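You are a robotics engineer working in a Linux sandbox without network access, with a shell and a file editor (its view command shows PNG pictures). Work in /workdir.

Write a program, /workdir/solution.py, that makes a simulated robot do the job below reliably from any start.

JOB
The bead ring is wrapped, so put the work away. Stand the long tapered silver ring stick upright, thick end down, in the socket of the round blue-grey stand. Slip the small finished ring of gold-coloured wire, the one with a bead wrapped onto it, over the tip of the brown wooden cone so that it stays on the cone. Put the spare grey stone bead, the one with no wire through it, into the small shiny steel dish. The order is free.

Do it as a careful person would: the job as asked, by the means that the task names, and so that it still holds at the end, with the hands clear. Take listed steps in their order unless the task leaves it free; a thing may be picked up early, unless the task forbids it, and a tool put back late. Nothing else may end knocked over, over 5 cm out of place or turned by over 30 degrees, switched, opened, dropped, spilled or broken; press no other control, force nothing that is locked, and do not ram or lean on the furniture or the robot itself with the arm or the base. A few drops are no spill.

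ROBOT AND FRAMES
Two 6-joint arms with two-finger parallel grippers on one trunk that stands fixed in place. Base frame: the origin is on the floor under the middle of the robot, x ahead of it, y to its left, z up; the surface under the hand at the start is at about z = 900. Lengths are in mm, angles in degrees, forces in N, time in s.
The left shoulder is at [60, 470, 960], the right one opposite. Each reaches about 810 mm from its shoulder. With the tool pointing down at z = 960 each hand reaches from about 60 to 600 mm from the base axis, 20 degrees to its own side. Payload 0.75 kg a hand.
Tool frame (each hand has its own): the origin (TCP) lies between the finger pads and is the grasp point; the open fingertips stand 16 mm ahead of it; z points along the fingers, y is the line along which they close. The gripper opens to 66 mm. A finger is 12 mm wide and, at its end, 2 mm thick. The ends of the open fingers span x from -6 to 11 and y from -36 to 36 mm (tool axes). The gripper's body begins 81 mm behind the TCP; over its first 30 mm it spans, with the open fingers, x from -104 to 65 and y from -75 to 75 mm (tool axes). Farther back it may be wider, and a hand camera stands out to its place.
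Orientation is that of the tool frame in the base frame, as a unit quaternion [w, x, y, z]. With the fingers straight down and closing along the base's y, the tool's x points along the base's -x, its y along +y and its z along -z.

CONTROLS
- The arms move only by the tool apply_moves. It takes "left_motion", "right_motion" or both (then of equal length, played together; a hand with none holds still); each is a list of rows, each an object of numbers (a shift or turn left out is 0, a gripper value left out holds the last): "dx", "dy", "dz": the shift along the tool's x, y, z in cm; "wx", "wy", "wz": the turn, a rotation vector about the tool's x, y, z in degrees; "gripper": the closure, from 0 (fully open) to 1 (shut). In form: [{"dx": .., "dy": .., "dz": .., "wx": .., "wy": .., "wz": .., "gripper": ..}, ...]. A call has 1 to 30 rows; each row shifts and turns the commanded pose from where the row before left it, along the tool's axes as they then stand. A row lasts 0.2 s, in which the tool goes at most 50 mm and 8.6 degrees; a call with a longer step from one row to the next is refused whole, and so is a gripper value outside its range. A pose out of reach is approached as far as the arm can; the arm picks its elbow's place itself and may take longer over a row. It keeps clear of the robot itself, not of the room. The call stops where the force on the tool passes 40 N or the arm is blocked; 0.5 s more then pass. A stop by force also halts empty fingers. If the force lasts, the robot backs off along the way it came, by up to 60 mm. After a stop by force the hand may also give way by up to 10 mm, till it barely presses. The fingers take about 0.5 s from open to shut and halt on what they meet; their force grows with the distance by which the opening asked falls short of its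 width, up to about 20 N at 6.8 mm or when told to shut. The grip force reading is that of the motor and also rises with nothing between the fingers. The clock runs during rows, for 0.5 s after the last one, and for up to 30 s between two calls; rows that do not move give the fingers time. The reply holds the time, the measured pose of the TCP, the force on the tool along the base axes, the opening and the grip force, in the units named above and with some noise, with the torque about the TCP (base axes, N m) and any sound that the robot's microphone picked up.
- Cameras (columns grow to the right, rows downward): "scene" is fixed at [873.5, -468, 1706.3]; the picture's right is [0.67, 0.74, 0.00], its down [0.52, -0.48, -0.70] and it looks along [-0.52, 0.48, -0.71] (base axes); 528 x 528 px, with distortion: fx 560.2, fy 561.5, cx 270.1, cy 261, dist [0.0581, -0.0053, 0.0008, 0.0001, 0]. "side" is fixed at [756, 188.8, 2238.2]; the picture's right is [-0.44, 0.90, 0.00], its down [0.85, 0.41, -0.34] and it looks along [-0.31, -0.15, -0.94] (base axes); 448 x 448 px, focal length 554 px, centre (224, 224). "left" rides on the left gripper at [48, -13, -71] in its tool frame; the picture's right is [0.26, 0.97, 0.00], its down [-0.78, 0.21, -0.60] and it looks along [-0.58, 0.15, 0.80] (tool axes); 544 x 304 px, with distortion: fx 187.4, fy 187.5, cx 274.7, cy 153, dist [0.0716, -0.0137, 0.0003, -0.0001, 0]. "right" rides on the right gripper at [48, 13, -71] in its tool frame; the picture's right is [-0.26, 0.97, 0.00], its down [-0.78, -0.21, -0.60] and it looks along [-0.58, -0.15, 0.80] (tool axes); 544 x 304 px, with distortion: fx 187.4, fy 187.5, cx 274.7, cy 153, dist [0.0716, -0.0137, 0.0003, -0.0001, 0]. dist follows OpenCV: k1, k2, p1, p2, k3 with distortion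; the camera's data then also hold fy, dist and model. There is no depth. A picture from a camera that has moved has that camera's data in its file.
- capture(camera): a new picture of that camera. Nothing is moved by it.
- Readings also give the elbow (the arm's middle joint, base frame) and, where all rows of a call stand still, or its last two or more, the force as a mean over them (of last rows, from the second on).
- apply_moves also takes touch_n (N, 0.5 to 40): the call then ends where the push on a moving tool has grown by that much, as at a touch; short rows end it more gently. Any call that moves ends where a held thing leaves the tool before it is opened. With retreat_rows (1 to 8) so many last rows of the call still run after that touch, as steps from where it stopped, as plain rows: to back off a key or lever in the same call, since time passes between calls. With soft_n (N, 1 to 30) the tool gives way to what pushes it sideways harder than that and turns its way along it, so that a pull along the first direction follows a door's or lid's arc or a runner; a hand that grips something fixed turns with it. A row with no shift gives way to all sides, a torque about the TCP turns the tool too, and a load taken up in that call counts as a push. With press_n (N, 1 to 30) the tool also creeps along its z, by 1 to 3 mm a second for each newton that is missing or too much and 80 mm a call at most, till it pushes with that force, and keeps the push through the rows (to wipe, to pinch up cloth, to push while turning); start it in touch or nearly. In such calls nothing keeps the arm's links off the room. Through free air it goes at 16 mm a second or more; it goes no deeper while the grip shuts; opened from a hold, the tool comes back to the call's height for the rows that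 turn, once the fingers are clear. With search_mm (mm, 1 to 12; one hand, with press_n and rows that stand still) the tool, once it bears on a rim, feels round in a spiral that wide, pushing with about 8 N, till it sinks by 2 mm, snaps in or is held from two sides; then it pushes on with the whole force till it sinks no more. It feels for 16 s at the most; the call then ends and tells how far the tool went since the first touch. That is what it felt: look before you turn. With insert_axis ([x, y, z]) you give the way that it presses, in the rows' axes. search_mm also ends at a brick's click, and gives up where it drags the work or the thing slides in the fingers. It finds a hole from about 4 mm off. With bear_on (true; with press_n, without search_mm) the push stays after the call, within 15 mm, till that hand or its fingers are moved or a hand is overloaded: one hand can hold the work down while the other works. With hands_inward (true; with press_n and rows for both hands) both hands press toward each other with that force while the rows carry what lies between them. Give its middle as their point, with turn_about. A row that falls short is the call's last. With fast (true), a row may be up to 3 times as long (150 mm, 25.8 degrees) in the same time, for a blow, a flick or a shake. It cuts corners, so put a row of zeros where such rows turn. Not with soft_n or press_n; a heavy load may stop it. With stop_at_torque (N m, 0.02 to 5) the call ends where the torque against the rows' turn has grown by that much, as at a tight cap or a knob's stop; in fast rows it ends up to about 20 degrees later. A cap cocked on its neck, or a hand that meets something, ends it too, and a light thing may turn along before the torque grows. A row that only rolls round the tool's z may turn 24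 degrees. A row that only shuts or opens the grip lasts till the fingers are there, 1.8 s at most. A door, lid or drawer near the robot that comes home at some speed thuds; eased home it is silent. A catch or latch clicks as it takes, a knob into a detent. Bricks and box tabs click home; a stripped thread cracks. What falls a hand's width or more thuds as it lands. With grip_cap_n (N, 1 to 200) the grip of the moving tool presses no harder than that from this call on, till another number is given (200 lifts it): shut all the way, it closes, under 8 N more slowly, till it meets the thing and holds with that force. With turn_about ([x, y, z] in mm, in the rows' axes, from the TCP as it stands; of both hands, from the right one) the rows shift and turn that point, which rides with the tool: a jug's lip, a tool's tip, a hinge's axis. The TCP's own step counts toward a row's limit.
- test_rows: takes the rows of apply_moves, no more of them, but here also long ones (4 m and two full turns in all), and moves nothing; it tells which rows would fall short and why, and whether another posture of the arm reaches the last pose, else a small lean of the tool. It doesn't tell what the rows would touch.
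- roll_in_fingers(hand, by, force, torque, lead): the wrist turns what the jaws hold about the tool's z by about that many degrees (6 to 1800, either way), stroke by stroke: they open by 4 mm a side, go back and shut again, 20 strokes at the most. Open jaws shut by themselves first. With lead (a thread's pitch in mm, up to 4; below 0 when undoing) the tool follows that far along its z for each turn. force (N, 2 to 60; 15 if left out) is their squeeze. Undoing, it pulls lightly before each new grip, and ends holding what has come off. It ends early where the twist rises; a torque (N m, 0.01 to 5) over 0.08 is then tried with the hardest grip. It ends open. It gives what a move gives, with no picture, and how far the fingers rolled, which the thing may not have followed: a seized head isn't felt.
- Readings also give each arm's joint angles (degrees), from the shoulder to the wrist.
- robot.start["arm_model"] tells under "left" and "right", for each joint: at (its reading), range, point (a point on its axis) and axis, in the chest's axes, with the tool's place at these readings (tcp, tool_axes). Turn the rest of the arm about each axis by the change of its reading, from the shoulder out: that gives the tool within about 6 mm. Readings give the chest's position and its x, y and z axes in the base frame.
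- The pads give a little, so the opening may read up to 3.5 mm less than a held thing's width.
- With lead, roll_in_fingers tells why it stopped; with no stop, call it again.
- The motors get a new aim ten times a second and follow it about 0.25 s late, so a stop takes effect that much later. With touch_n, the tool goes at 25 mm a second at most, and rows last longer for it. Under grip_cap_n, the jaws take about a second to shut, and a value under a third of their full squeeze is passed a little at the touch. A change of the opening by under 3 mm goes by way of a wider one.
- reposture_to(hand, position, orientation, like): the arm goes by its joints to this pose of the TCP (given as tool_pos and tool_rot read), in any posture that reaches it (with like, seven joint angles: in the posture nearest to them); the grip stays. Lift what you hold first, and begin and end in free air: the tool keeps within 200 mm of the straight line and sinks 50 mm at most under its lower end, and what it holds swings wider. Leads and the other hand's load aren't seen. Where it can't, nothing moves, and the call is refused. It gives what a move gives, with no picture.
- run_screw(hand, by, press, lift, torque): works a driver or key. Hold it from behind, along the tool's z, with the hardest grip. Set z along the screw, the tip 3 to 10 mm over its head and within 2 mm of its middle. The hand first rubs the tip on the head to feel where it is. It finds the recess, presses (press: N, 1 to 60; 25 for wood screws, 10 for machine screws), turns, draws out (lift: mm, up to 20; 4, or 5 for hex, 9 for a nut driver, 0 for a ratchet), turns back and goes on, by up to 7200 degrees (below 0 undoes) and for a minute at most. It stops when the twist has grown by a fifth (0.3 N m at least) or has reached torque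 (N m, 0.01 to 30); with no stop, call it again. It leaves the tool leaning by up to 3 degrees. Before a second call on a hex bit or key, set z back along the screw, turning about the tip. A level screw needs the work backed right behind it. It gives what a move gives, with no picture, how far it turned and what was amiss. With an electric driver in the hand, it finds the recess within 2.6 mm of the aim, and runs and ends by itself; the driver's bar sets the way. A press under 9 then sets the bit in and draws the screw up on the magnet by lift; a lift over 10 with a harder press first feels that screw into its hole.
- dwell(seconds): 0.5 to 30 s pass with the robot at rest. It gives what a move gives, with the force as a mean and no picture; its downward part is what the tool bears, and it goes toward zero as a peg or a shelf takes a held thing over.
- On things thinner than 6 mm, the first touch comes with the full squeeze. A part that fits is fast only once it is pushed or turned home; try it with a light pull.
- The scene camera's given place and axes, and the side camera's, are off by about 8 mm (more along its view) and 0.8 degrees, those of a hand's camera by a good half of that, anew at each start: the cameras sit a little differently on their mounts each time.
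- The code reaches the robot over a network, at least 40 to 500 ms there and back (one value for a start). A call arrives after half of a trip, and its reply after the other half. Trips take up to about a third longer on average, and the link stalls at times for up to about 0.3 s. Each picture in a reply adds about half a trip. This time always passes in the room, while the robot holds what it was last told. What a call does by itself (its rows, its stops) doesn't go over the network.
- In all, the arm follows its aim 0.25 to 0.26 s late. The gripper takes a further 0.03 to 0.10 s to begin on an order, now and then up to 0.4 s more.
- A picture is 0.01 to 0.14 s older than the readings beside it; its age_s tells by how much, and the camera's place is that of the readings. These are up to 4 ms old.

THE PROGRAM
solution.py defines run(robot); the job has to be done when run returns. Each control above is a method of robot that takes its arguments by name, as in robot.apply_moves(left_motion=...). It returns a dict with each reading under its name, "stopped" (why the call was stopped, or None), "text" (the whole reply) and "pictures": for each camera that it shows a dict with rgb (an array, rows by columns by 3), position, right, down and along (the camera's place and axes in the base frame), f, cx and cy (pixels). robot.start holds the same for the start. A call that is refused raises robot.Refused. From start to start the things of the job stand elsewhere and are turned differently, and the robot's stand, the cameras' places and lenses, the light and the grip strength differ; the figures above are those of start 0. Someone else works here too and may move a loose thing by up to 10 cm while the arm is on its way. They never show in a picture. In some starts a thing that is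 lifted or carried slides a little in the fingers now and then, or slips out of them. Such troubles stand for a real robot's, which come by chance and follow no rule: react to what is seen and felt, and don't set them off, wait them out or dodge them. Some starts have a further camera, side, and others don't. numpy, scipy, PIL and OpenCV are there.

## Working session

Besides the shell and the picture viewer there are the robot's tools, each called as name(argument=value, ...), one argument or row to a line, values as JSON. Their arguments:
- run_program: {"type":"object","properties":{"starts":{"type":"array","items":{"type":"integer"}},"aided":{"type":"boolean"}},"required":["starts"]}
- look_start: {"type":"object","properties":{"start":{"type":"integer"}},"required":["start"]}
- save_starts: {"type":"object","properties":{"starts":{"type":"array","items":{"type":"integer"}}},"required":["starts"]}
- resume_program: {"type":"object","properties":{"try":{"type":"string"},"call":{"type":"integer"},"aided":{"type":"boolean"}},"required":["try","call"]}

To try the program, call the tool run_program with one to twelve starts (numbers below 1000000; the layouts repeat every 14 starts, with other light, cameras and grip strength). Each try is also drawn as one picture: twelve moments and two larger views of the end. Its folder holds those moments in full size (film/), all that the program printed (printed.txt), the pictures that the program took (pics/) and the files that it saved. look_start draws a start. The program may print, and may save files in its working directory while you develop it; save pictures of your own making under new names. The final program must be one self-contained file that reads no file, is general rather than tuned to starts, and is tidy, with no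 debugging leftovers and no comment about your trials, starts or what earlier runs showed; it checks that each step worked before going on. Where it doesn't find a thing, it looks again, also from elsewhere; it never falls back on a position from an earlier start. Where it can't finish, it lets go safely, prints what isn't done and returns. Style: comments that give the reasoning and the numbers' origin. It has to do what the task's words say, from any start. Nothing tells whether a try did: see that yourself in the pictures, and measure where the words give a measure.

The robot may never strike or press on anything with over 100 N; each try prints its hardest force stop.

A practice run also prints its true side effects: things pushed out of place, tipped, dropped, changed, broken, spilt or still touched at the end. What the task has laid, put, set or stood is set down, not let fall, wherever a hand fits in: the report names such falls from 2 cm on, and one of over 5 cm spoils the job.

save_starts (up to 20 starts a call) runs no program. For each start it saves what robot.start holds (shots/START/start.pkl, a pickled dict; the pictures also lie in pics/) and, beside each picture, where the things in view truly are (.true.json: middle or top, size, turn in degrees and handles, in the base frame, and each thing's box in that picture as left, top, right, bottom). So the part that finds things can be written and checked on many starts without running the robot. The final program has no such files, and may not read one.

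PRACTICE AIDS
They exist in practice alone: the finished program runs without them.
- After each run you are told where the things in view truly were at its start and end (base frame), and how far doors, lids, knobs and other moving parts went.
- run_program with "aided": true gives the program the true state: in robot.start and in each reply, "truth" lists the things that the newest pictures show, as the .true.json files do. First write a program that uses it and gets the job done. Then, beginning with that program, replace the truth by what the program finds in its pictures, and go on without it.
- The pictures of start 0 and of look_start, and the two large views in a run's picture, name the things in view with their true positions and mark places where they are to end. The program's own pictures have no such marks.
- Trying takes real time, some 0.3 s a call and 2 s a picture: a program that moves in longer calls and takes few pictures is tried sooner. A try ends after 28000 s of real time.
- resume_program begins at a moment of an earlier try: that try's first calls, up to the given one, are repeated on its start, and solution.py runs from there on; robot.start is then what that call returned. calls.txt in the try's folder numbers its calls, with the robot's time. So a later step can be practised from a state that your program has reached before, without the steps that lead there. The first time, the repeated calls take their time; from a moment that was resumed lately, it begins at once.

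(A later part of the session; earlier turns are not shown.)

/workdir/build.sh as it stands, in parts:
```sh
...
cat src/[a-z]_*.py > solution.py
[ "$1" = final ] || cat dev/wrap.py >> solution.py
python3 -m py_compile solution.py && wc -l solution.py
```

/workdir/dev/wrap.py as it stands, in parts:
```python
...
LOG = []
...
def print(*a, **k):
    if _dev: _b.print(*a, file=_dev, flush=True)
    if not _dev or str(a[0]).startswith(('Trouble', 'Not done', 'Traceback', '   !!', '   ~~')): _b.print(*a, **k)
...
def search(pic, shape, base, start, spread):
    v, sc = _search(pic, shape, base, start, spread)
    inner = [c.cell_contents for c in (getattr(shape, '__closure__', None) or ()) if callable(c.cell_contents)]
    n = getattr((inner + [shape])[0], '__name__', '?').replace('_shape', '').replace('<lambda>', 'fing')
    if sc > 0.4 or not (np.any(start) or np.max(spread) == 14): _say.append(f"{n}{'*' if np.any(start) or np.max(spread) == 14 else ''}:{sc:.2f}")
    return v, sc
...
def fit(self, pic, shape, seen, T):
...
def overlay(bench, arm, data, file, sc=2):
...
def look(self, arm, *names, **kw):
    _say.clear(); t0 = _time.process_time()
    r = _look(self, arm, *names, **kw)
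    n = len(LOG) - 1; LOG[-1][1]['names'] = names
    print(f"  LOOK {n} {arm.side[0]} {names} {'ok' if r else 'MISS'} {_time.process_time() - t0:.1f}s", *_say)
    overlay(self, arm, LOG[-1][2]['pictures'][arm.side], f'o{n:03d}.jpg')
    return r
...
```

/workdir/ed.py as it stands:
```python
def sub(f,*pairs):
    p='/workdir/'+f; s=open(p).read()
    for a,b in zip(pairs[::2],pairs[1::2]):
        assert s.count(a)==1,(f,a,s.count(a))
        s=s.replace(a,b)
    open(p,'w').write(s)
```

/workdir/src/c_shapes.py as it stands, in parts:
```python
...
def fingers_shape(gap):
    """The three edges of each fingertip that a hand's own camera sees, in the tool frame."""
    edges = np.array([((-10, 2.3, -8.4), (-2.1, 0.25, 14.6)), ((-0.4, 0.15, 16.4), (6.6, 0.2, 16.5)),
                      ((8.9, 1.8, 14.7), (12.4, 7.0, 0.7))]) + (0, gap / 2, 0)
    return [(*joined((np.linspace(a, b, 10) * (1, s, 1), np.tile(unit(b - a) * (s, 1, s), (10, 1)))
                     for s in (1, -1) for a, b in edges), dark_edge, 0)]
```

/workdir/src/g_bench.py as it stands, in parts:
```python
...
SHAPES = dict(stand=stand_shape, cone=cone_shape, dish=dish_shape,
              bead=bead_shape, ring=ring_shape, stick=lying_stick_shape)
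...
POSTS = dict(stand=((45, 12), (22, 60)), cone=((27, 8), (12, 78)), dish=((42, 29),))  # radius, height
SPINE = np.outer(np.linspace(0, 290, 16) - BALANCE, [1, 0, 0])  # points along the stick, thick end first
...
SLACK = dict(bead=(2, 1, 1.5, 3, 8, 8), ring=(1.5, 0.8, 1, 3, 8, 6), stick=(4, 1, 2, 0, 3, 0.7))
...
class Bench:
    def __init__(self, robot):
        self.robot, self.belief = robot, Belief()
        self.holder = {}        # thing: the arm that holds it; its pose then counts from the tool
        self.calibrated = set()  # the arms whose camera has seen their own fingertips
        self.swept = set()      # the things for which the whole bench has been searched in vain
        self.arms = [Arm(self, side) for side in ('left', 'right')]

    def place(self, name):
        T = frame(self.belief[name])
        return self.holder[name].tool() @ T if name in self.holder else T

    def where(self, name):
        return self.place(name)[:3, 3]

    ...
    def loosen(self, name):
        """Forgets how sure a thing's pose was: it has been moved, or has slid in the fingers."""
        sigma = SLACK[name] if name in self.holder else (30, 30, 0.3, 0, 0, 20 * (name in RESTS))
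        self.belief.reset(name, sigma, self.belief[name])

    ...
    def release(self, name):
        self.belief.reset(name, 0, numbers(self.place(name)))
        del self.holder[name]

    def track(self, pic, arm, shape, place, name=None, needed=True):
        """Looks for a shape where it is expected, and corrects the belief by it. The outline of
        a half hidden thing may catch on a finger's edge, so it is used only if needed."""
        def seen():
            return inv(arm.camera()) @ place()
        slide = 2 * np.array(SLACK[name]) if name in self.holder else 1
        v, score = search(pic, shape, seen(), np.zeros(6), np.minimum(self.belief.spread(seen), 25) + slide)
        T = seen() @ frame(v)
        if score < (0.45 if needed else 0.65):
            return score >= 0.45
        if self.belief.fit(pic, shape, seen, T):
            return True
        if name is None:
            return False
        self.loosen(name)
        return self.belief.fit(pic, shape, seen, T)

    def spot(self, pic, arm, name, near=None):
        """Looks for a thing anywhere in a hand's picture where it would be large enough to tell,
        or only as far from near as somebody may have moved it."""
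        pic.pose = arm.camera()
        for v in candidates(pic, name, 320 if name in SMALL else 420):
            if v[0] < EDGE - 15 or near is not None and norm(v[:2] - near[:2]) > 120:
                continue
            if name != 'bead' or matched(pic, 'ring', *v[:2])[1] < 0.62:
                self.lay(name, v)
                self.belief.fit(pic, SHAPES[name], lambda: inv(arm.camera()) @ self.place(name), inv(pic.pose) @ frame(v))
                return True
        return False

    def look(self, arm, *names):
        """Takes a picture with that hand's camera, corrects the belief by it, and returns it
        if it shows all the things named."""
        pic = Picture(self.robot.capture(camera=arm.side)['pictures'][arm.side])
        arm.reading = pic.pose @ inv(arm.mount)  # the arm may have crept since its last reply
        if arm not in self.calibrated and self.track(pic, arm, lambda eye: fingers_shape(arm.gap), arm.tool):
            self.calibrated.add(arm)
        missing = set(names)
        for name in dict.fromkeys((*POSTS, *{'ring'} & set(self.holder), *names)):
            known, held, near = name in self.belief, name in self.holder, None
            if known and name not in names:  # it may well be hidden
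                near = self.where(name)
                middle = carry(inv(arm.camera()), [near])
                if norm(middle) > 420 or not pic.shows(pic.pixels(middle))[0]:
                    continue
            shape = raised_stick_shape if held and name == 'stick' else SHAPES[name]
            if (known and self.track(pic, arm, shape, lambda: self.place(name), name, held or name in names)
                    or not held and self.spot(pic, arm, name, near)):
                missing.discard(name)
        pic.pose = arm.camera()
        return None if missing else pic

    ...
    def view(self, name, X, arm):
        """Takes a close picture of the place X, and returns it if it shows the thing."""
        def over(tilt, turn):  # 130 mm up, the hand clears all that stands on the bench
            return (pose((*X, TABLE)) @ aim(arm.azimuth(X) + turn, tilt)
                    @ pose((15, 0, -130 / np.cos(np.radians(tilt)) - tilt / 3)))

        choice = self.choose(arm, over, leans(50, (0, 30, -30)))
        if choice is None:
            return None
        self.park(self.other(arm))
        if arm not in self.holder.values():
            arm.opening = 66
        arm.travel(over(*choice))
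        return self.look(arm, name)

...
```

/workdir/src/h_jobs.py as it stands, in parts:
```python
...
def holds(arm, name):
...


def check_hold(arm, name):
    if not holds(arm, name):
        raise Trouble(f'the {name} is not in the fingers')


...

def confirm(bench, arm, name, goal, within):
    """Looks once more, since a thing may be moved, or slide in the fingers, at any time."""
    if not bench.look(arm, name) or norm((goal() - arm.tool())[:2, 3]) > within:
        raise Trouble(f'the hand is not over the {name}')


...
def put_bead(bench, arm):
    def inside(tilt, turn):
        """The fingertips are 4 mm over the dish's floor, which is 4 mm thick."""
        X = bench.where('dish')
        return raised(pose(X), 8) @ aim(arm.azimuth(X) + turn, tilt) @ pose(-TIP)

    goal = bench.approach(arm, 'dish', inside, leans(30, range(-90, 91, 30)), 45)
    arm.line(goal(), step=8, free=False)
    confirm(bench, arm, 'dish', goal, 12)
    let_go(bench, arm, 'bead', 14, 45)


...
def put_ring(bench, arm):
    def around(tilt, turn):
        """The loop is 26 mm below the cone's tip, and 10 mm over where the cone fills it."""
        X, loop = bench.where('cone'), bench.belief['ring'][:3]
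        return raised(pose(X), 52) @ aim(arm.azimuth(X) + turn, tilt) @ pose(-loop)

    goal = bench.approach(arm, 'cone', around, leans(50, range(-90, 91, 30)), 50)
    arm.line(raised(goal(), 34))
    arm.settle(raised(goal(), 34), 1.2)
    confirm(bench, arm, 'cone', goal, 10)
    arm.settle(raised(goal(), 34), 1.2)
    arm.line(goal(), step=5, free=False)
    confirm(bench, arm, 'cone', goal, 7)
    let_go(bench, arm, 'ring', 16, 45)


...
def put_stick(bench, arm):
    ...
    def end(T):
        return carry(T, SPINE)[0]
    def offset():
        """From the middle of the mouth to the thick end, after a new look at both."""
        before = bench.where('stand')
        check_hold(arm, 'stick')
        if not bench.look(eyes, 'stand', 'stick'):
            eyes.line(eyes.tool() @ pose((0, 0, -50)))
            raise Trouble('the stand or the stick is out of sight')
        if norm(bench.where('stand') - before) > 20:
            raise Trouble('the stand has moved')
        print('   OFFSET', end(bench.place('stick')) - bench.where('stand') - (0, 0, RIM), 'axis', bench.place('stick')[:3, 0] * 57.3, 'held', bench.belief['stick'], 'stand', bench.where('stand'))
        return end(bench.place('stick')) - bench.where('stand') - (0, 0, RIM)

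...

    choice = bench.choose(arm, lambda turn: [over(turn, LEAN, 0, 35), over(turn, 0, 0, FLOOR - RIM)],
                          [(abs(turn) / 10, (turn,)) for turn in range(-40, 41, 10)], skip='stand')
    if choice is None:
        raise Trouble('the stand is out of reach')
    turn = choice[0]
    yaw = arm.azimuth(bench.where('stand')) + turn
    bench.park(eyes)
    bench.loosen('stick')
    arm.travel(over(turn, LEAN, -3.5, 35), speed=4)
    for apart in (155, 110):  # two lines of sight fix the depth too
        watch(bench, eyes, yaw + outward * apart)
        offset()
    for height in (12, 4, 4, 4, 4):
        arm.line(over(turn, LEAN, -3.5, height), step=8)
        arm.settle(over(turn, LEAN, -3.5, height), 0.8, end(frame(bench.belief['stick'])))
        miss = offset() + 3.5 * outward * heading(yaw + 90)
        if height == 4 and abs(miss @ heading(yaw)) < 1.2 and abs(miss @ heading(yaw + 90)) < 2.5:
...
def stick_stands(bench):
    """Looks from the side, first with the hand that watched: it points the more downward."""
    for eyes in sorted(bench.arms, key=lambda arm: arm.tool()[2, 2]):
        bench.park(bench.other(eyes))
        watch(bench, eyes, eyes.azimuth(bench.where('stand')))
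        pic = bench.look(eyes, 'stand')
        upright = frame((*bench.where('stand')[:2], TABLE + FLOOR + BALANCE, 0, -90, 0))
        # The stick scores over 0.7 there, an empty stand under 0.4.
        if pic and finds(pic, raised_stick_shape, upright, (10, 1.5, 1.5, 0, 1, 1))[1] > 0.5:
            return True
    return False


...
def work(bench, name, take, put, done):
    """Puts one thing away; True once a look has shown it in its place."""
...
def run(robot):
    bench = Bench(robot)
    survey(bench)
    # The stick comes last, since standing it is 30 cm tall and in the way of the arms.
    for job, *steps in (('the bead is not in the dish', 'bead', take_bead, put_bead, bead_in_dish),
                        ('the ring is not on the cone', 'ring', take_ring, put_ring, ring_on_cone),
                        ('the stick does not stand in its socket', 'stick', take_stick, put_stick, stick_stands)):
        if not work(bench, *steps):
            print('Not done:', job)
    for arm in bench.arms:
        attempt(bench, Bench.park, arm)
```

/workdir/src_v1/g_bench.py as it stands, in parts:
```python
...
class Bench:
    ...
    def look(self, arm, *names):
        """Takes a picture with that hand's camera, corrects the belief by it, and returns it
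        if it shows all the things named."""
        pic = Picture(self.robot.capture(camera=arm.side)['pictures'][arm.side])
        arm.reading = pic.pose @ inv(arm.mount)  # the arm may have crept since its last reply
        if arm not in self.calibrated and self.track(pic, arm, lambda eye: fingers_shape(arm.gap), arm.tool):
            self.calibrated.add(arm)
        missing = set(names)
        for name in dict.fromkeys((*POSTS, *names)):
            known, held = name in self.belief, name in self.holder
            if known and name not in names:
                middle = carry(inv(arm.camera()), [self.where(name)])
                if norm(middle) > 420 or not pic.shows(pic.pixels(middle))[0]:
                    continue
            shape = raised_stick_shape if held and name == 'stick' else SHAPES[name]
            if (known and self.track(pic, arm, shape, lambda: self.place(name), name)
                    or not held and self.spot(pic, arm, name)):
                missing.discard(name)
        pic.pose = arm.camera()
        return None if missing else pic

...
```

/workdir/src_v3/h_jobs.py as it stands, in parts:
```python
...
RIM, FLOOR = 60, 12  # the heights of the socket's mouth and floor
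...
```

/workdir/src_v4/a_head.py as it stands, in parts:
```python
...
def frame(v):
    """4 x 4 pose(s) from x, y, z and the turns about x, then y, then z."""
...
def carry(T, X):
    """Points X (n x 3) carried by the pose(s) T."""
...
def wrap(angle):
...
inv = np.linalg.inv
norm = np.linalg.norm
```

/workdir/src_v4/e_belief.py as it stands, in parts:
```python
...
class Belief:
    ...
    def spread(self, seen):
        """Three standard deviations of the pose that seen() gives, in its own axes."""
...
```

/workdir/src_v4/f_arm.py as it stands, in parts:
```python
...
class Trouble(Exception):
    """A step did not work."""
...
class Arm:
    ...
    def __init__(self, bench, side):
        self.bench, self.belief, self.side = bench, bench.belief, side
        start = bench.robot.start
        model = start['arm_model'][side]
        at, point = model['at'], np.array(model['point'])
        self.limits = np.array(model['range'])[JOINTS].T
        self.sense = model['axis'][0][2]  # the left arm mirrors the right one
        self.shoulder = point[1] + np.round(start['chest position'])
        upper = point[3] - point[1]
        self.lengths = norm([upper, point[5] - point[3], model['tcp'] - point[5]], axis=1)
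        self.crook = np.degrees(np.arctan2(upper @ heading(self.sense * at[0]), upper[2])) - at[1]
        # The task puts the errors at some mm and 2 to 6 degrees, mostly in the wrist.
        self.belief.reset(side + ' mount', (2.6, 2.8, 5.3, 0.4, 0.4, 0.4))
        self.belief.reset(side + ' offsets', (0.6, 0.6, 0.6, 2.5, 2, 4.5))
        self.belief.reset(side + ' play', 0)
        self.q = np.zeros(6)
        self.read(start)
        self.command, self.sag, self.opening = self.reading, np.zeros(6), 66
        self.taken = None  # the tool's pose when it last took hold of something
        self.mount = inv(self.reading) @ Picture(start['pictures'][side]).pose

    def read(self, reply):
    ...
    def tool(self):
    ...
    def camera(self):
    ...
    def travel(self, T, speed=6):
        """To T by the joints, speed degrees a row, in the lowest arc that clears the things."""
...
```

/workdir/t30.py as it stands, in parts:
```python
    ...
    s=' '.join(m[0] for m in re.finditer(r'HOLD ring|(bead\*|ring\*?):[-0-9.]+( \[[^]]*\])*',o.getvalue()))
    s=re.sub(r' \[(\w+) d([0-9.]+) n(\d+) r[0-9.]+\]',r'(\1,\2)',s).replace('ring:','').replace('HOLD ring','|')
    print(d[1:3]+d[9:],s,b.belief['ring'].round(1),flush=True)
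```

View /workdir/pics/m.png

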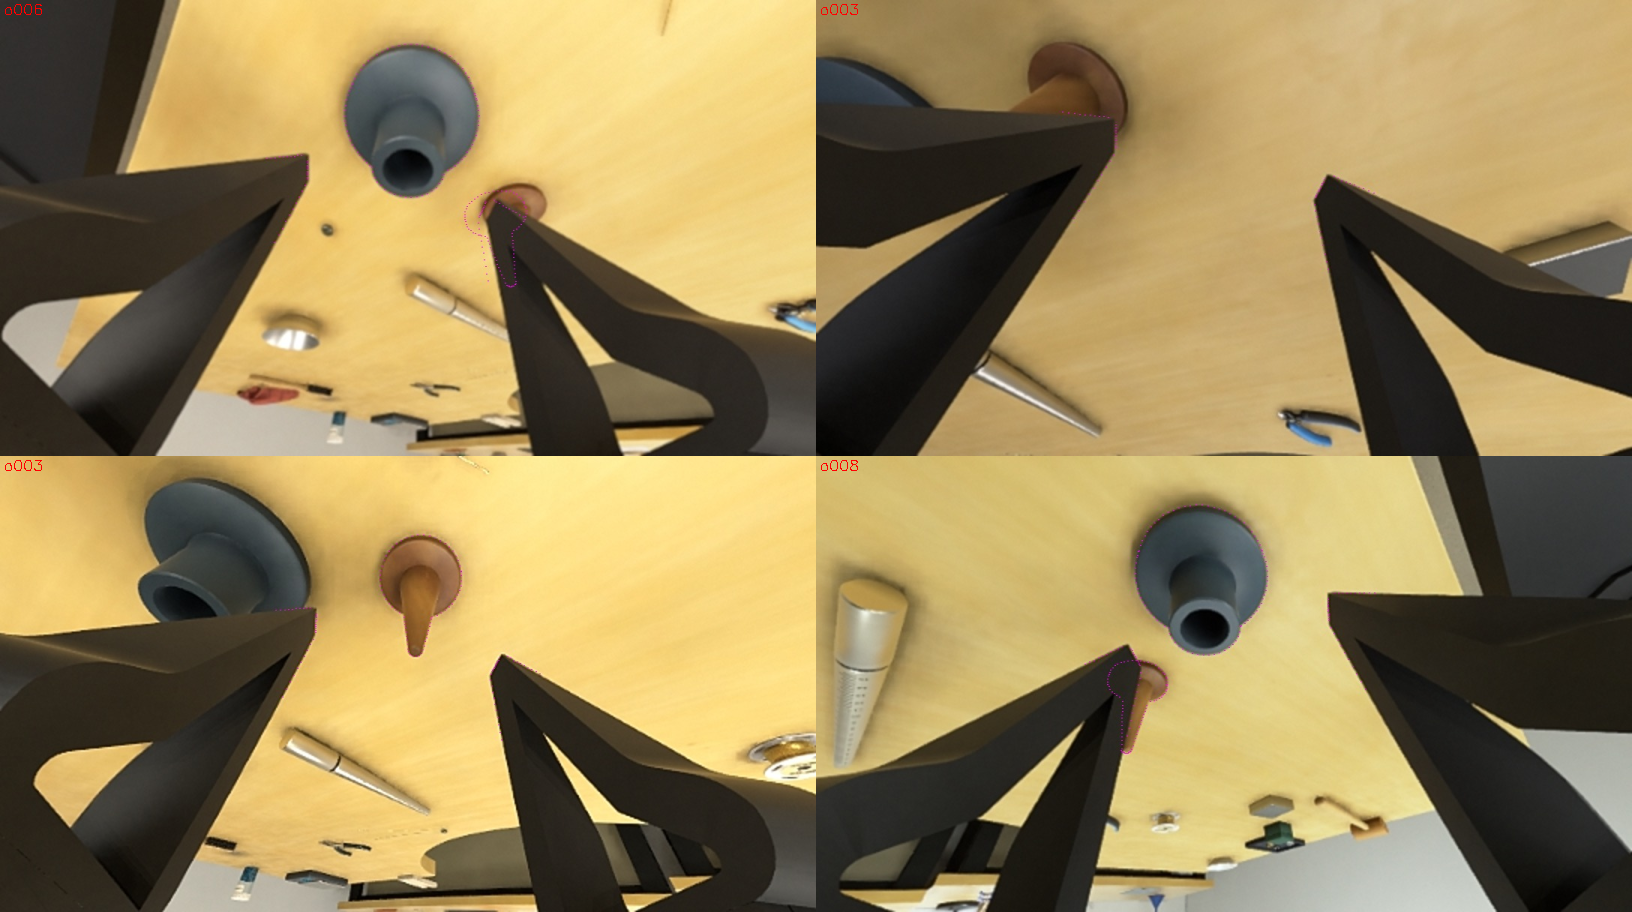

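```bash
cd /workdir && cat > /tmp/e.py <<'E'
import sys; sys.path.insert(0,'/workdir')
from ed import sub
s=open('/workdir/src/g_bench.py').read()
old=s[s.index('    def track(self'):s.index('    def spot(self')]
sub('src/g_bench.py',old,'''    def calibrate(self, pic, arm):
        """A hand's own fingertips fix its camera's place, provided that nothing lies behind them."""
        def seen():
            return inv(arm.camera()) @ arm.tool()

        def shape(eye):
            return fingers_shape(arm.gap)

        v, score = search(pic, shape, seen(), np.zeros(6), self.belief.spread(seen) + 1)
        return score > 0.85 and self.belief.fit(pic, shape, seen, seen() @ frame(v))

    def track(self, pic, arm, name, needed):
        """Looks for a thing where it is expected, and corrects the belief by it. The outline of
        a half hidden thing may catch on a finger's edge, so it is used only if needed."""
        def seen():
            return inv(arm.camera()) @ self.place(name)

        held = name in self.holder
        shape = raised_stick_shape if held and name == 'stick' else SHAPES[name]
        slide = 2 * np.array(SLACK[name]) if held else 1
        v, score = search(pic, shape, seen(), np.zeros(6), np.minimum(self.belief.spread(seen), 25) + slide)
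        T = seen() @ frame(v)
        if score < (0.45 if needed else 0.65):
            return score >= 0.45
        if self.belief.fit(pic, shape, seen, T):
            return True
        self.loosen(name)
        return self.belief.fit(pic, shape, seen, T)

''',
'''        if arm not in self.calibrated and self.track(pic, arm, lambda eye: fingers_shape(arm.gap), arm.tool):
            self.calibrated.add(arm)
''','''        arm.calibrated = arm.calibrated or self.calibrate(pic, arm)
''',
'''(*POSTS, *{'ring'} & set(self.holder), *names)):
            known, held, near = name in self.belief, name in self.holder, None
''','''(*POSTS, *names)):
            known, near = name in self.belief, None
''',
'''            shape = raised_stick_shape if held and name == 'stick' else SHAPES[name]
            if (known and self.track(pic, arm, shape, lambda: self.place(name), name, held or name in names)
                    or not held and self.spot(pic, arm, name, near)):
''','''            if (known and self.track(pic, arm, name, name in names)
                    or name not in self.holder and self.spot(pic, arm, name, near)):
''',
'''        self.holder = {}        # thing: the arm that holds it; its pose then counts from the tool
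        self.calibrated = set()  # the arms whose camera has seen their own fingertips
        self.swept = set()      # the things for which the whole bench has been searched in vain
''','''        self.holder = {}    # thing: the arm that holds it; its pose then counts from the tool
        self.swept = set()  # the things for which the whole bench has been searched in vain
''')
sub('src/f_arm.py','''        self.taken = None  # the tool's pose when it last took hold of something
''','''        self.taken = None        # the tool's pose when it last took hold of something
        self.calibrated = False  # whether its camera has had a clear view of its fingertips
''')
sub('src/h_jobs.py',
'''def confirm(bench, arm, name, goal, within):
    """Looks once more, since a thing may be moved, or slide in the fingers, at any time."""
    if not bench.look(arm, name) or norm((goal() - arm.tool())[:2, 3]) > within:
        raise Trouble(f'the hand is not over the {name}')
''','''def confirm(bench, arm, goal, within, *names):
    """Looks once more, since a thing may be moved, or slide in the fingers, at any time."""
    if not bench.look(arm, *names):
        raise Trouble(f'the {" or the ".join(names)} is out of sight')
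    if norm((goal() - arm.tool())[:2, 3]) > within:
        raise Trouble(f'the hand is not over the {names[0]}')
''',
"confirm(bench, arm, 'dish', goal, 12)","confirm(bench, arm, goal, 12, 'dish')",
"confirm(bench, arm, 'cone', goal, 10)","confirm(bench, arm, goal, 10, 'cone', 'ring')",
"confirm(bench, arm, 'cone', goal, 7)","confirm(bench, arm, goal, 7, 'cone')",
'''    bench.loosen('stick')
    arm.travel(over''','''    arm.travel(over''',
'''        if not holds(arm, name):
            bench.release(name)
''','''        bench.loosen(name)
        if not holds(arm, name):
            bench.release(name)
''',
'''        print('   OFFSET', end(bench.place('stick')) - bench.where('stand') - (0, 0, RIM), 'axis', bench.place('stick')[:3, 0] * 57.3, 'held', bench.belief['stick'], 'stand', bench.where('stand'))
''','',
'''    for eyes in sorted(bench.arms, key=lambda arm: arm.tool()[2, 2]):
''','''    if 'stand' not in bench.belief:
        return False
    for eyes in sorted(bench.arms, key=lambda arm: arm.tool()[2, 2]):
''',
'''        if not work(bench, *steps):''','''        if bench.holder or not work(bench, *steps):''')
sub('dev/wrap.py','''    overlay(self, arm, LOG[-1][2]''','''    if r and 'stick' in self.holder and 'stand' in names: print('   OFFSET', carry(self.place('stick'), SPINE)[0] - self.where('stand') - (0, 0, RIM), 'axis', self.place('stick')[:3, 0] * 57.3, 'held', self.belief['stick'], 'stand', self.where('stand'))
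    overlay(self, arm, LOG[-1][2]''',
""".replace('<lambda>', 'fing')""",""".replace('shape', 'fing')""")
E
python3 /tmp/e.py && ./build.sh dev; for r in runs/01[45]_start*; do echo -n "$(basename $r | sed 's/_start/-/') "; grep -E "LOOK.*'stand', 'stick'" $r/dev.txt | sed -E 's/.*raised_stick:([-0-9.]+)(.*)/\1\2/; s/ d[0-9.]+//g; s/ r[0-9.]+//g; s/ //g' | tr '\n' ' '; grep -E 'OFFSET|push' $r/dev.txt | awk '/push/{p=1;next} p&&/OFFSET/{sub(/.*OFFSET \[/,""); sub(/\] axis.*/,""); printf "%s ", $3; p=0}'; echo; done | cut -c1-220
```

```text
1473 solution.py
014-15 0.88[m3n106] 0.83[m4n122] 0.85[m0n132] 0.83[m0n139] 0.87[m1n142] 0.75[m0n123] 0.70[m1n121] -6.01 -20.4 -49.49 
014-16 0.80[m2n88] 0.82[m1n116] 0.86[m1n129] 0.85[m0n133] 0.83[m0n141] 0.73[m0n117] 0.74[m0n118] -5.99 -23.66 -48.82 
014-17 0.82[m7n102] 0.75[m2n113] 0.79[m1n118] 0.81[m0n128] 0.81[m0n130] 0.73[m0n112] 0.66[m0n111] -5.18 -21.7 -49.08 
014-22 0.79[m1n87] 0.78[m1n111] 0.83[m0n123] 0.84[m0n133] 0.83[m1n131] 0.74[m0n109] 0.65[m0n111] -5.16 -18.76 -48.63 
014-23 0.80[m2n80] 0.78[m2n110] 0.81[m0n122] 0.82[m1n129] 0.81[m1n133] 0.70[m0n101] 0.65[m0n99] -6.38 -22.49 -49.36 
014-25 0.88[m4n109] 0.81[m2n112] 0.82[m1n119] 0.82[m0n126] 0.82[m0n134] 0.66[m14n98] 0.65[m9n110] -6.01 -23.28 -47.7 
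014-26 0.84[m5n106] 0.84[m0n123] 0.84[m1n133] 0.84[m0n135] 0.82[m0n139] 0.76[m0n111] 0.72[m0n113] -5.74 -22.16 -49.65 
014-27 0.85[m2n102] 0.82[m3n107] 0.88[m1n132] 0.84[m10n134] 0.88[m2n155] 0.75[m2n121] 0.73[m12n108] -5.78 -21.36 -49.31 
015-28 0.94[m0n134] 0.93[m0n117] 0.96[m0n138] 0.96[m0n144] 0.93[m1n150] 0.83[m0n125] 0.76[m0n126] -5.68 -21.93 -48.69 
015-29 0.81[m4n86] 0.80[m1n115] 0.83[m0n129] 0.84[m0n133] 0.84[m0n140] 0.74[m1n116] 0.68[m1n113] -6.32 -22.15 -50.02 
015-30 0.82[m1n87] 0.80[m3n107] 0.84[m1n122] 0.82[m0n128] 0.85[m0n130] 0.71[m0n107] 0.71[m0n110] -5.7 -23.96 -48.81 
015-31 0.87[m6n101] 0.84[m0n116] 0.86[m1n133] 0.88[m0n133] 0.83[m0n141] 0.76[m1n118] 0.70[m0n116] -4.98 -22.02 -48.37 
015-32 0.83[m1n90] 0.85[m2n125] 0.83[m1n140] 0.86[m0n138] 0.82[m0n151] 0.74[m0n125] 0.73[m0n119] -6.17 -21.61 -49.26 
015-33 0.83[m1n98] 0.84[m0n120] 0.80[m1n128] 0.83[m0n139] 0.82[m0n138] 0.71[m0n118] 0.67[m0n118] -6.14 -20.84 -49.43 
015-34 0.85[m1n117] 0.83[m0n119] 0.82[m0n131] 0.84[m0n141] 0.84[m0n147] 0.72[m0n116] 0.70[m0n119] -5.18 -20.86 -48.32 
015-35 0.86[m4n109] 0.82[m4n126] 0.84[m1n142] 0.85[m0n151] 0.83[m0n147] 0.71[m0n116] 0.71[m0n112] -6.38 -21.19 -48.74 
015-36 0.80[m2n75] 0.80[m1n113] 0.83[m0n135] 0.84[m0n140] 0.84[m0n136] 0.72[m0n112] 0.70[m1n111] -5.52 -18.99 -49.35 
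015-37 0.81[m5n101] 0.82[m0n115] 0.84[m0n127] 0.82[m1n134] 0.86[m1n139] 0.74[m0n116] 0.71[m0n113] -5.84 -21.38 -48.61 
015-38 0.80[m2n89] 0.84[m1n120] 0.82[m1n117] 0.83[m1n125] 0.86[m1n128] 0.81[m1n126] 0.75[m0n121] -6.06 -21.22 -48.29 
015-39 0.87[m1n95] 0.79[m1n105] 0.83[m0n114] 0.84[m1n122] 0.85[m1n132] 0.71[m0n112] 0.69[m0n105] -6.19 -20.7 -49.39 
```

```bash
cd /workdir && for r in runs/01[345]_start*; do sed -n '/GRIP (0, 6)/,/let_go/p' $r/dev.txt | grep "LOOK.*'dish'" | head -2 | sed -E 's/.* dish:([-0-9.]+)( \[(m[0-9]+|NO) d([0-9.]+) n([0-9]+))?.*/\1(\3,\4,\5)/' | tr '\n' ' '; echo -n ' | '; done | fold -w 200; echo; echo lowest last look before each grip; for r in runs/01[45]_start*; do grep -B1 'GRIP (0,' $r/dev.txt | grep LOOK | sed -E 's/.* (bead|ring|lying_stick):([-0-9.]+).*/\2/' | tr '\n' ' '; echo -n '| '; done | fold -w 200
```

```text
0.62(m0,0.6,54) 0.57(m1,0.5,45)  | 0.60(m0,0.2,51) 0.49(m0,0.5,38)  | 0.62(m0,0.5,52) 0.57(m2,0.7,44)  | 0.89(m1,3.2,72) 0.89(m0,1.8,72)  | 0.89(m0,1.1,72)  | 0.63(m0,1.0,56) 0.55(m0,0.5,45)  | 0.61(m
0,0.6,55) 0.56(m1,0.9,46)  | 0.64(m2,2.5,51) 0.54(m2,1.4,40)  | 0.75(m0,0.8,57) 0.62(m0,0.5,49)  | 0.53(m2,2.4,49) 0.50(m1,1.0,44)  | 0.65(m0,1.1,54) 0.51(m2,1.5,45)  | 0.66(m1,1.8,55) 0.58(m1,1.0,48)
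  | 0.62(m1,0.7,52) 0.57(m2,0.6,44)  | 0.63(m0,1.2,56) 0.58(m1,0.7,46)  | 0.66(m0,1.0,52) 0.56(m1,1.0,46)  | 0.55(m1,2.2,51) 0.52(m1,0.6,44)  | 0.66(m3,2.7,55) 0.52(m1,1.0,46)  | 0.63(m0,0.9,55) 0.51(
m0,0.5,44)  | 0.71(m0,1.0,55) 0.61(m1,1.1,47)  | 0.67(m0,0.8,55) 0.56(m1,0.7,47)  | 0.64(m0,0.7,54) 0.56(m0,0.6,46)  | 0.59(m0,0.5,54) 0.55(m0,0.5,48)  | 0.61(m1,0.6,56) 0.54(m1,0.8,46)  | 0.74(m1,1.4
,56) 0.59(m1,0.9,46)  | 0.64(m1,1.6,54) 0.54(m0,0.7,45)  | 0.66(m0,0.5,55) 0.56(m0,0.5,42)  | 0.68(m2,2.6,54) 0.60(m1,1.3,48)  | 0.64(m0,0.8,56) 0.57(m0,0.6,46)  | 0.67(m2,1.9,53) 0.58(m1,0.7,47)  | 0
.91(m0,1.0,72)  | 0.66(m1,1.3,55) 0.57(m1,0.6,48)  | 0.65(m0,1.0,55) 0.55(m0,0.4,45)  | 
lowest last look before each grip
0.80 0.54 0.90 0.58 | 0.84 0.86 0.90 0.58 | 0.78 0.55 0.91 0.57 | 0.86 0.66 0.90 0.57 | 0.79 0.65 0.88 0.66 | 0.57 0.80 0.92 0.67 | 0.80 0.77 0.88 0.59 | 0.79 0.81 0.88 0.58 | 0.86 0.70 0.65 0.61 | 0.
82 0.48 0.89 0.73 | 0.80 0.81 0.90 0.64 | 0.85 0.76 0.88 0.68 | 0.85 0.67 0.86 0.55 | 0.90 0.80 0.89 0.58 | 0.88 0.60 0.91 0.72 | 0.83 0.63 0.87 0.58 | 0.84 0.74 0.91 0.58 | 0.85 0.72 0.88 0.57 | 0.77
 0.81 0.48 0.70 0.57 | 0.62 0.75 0.90 0.59 | 
```

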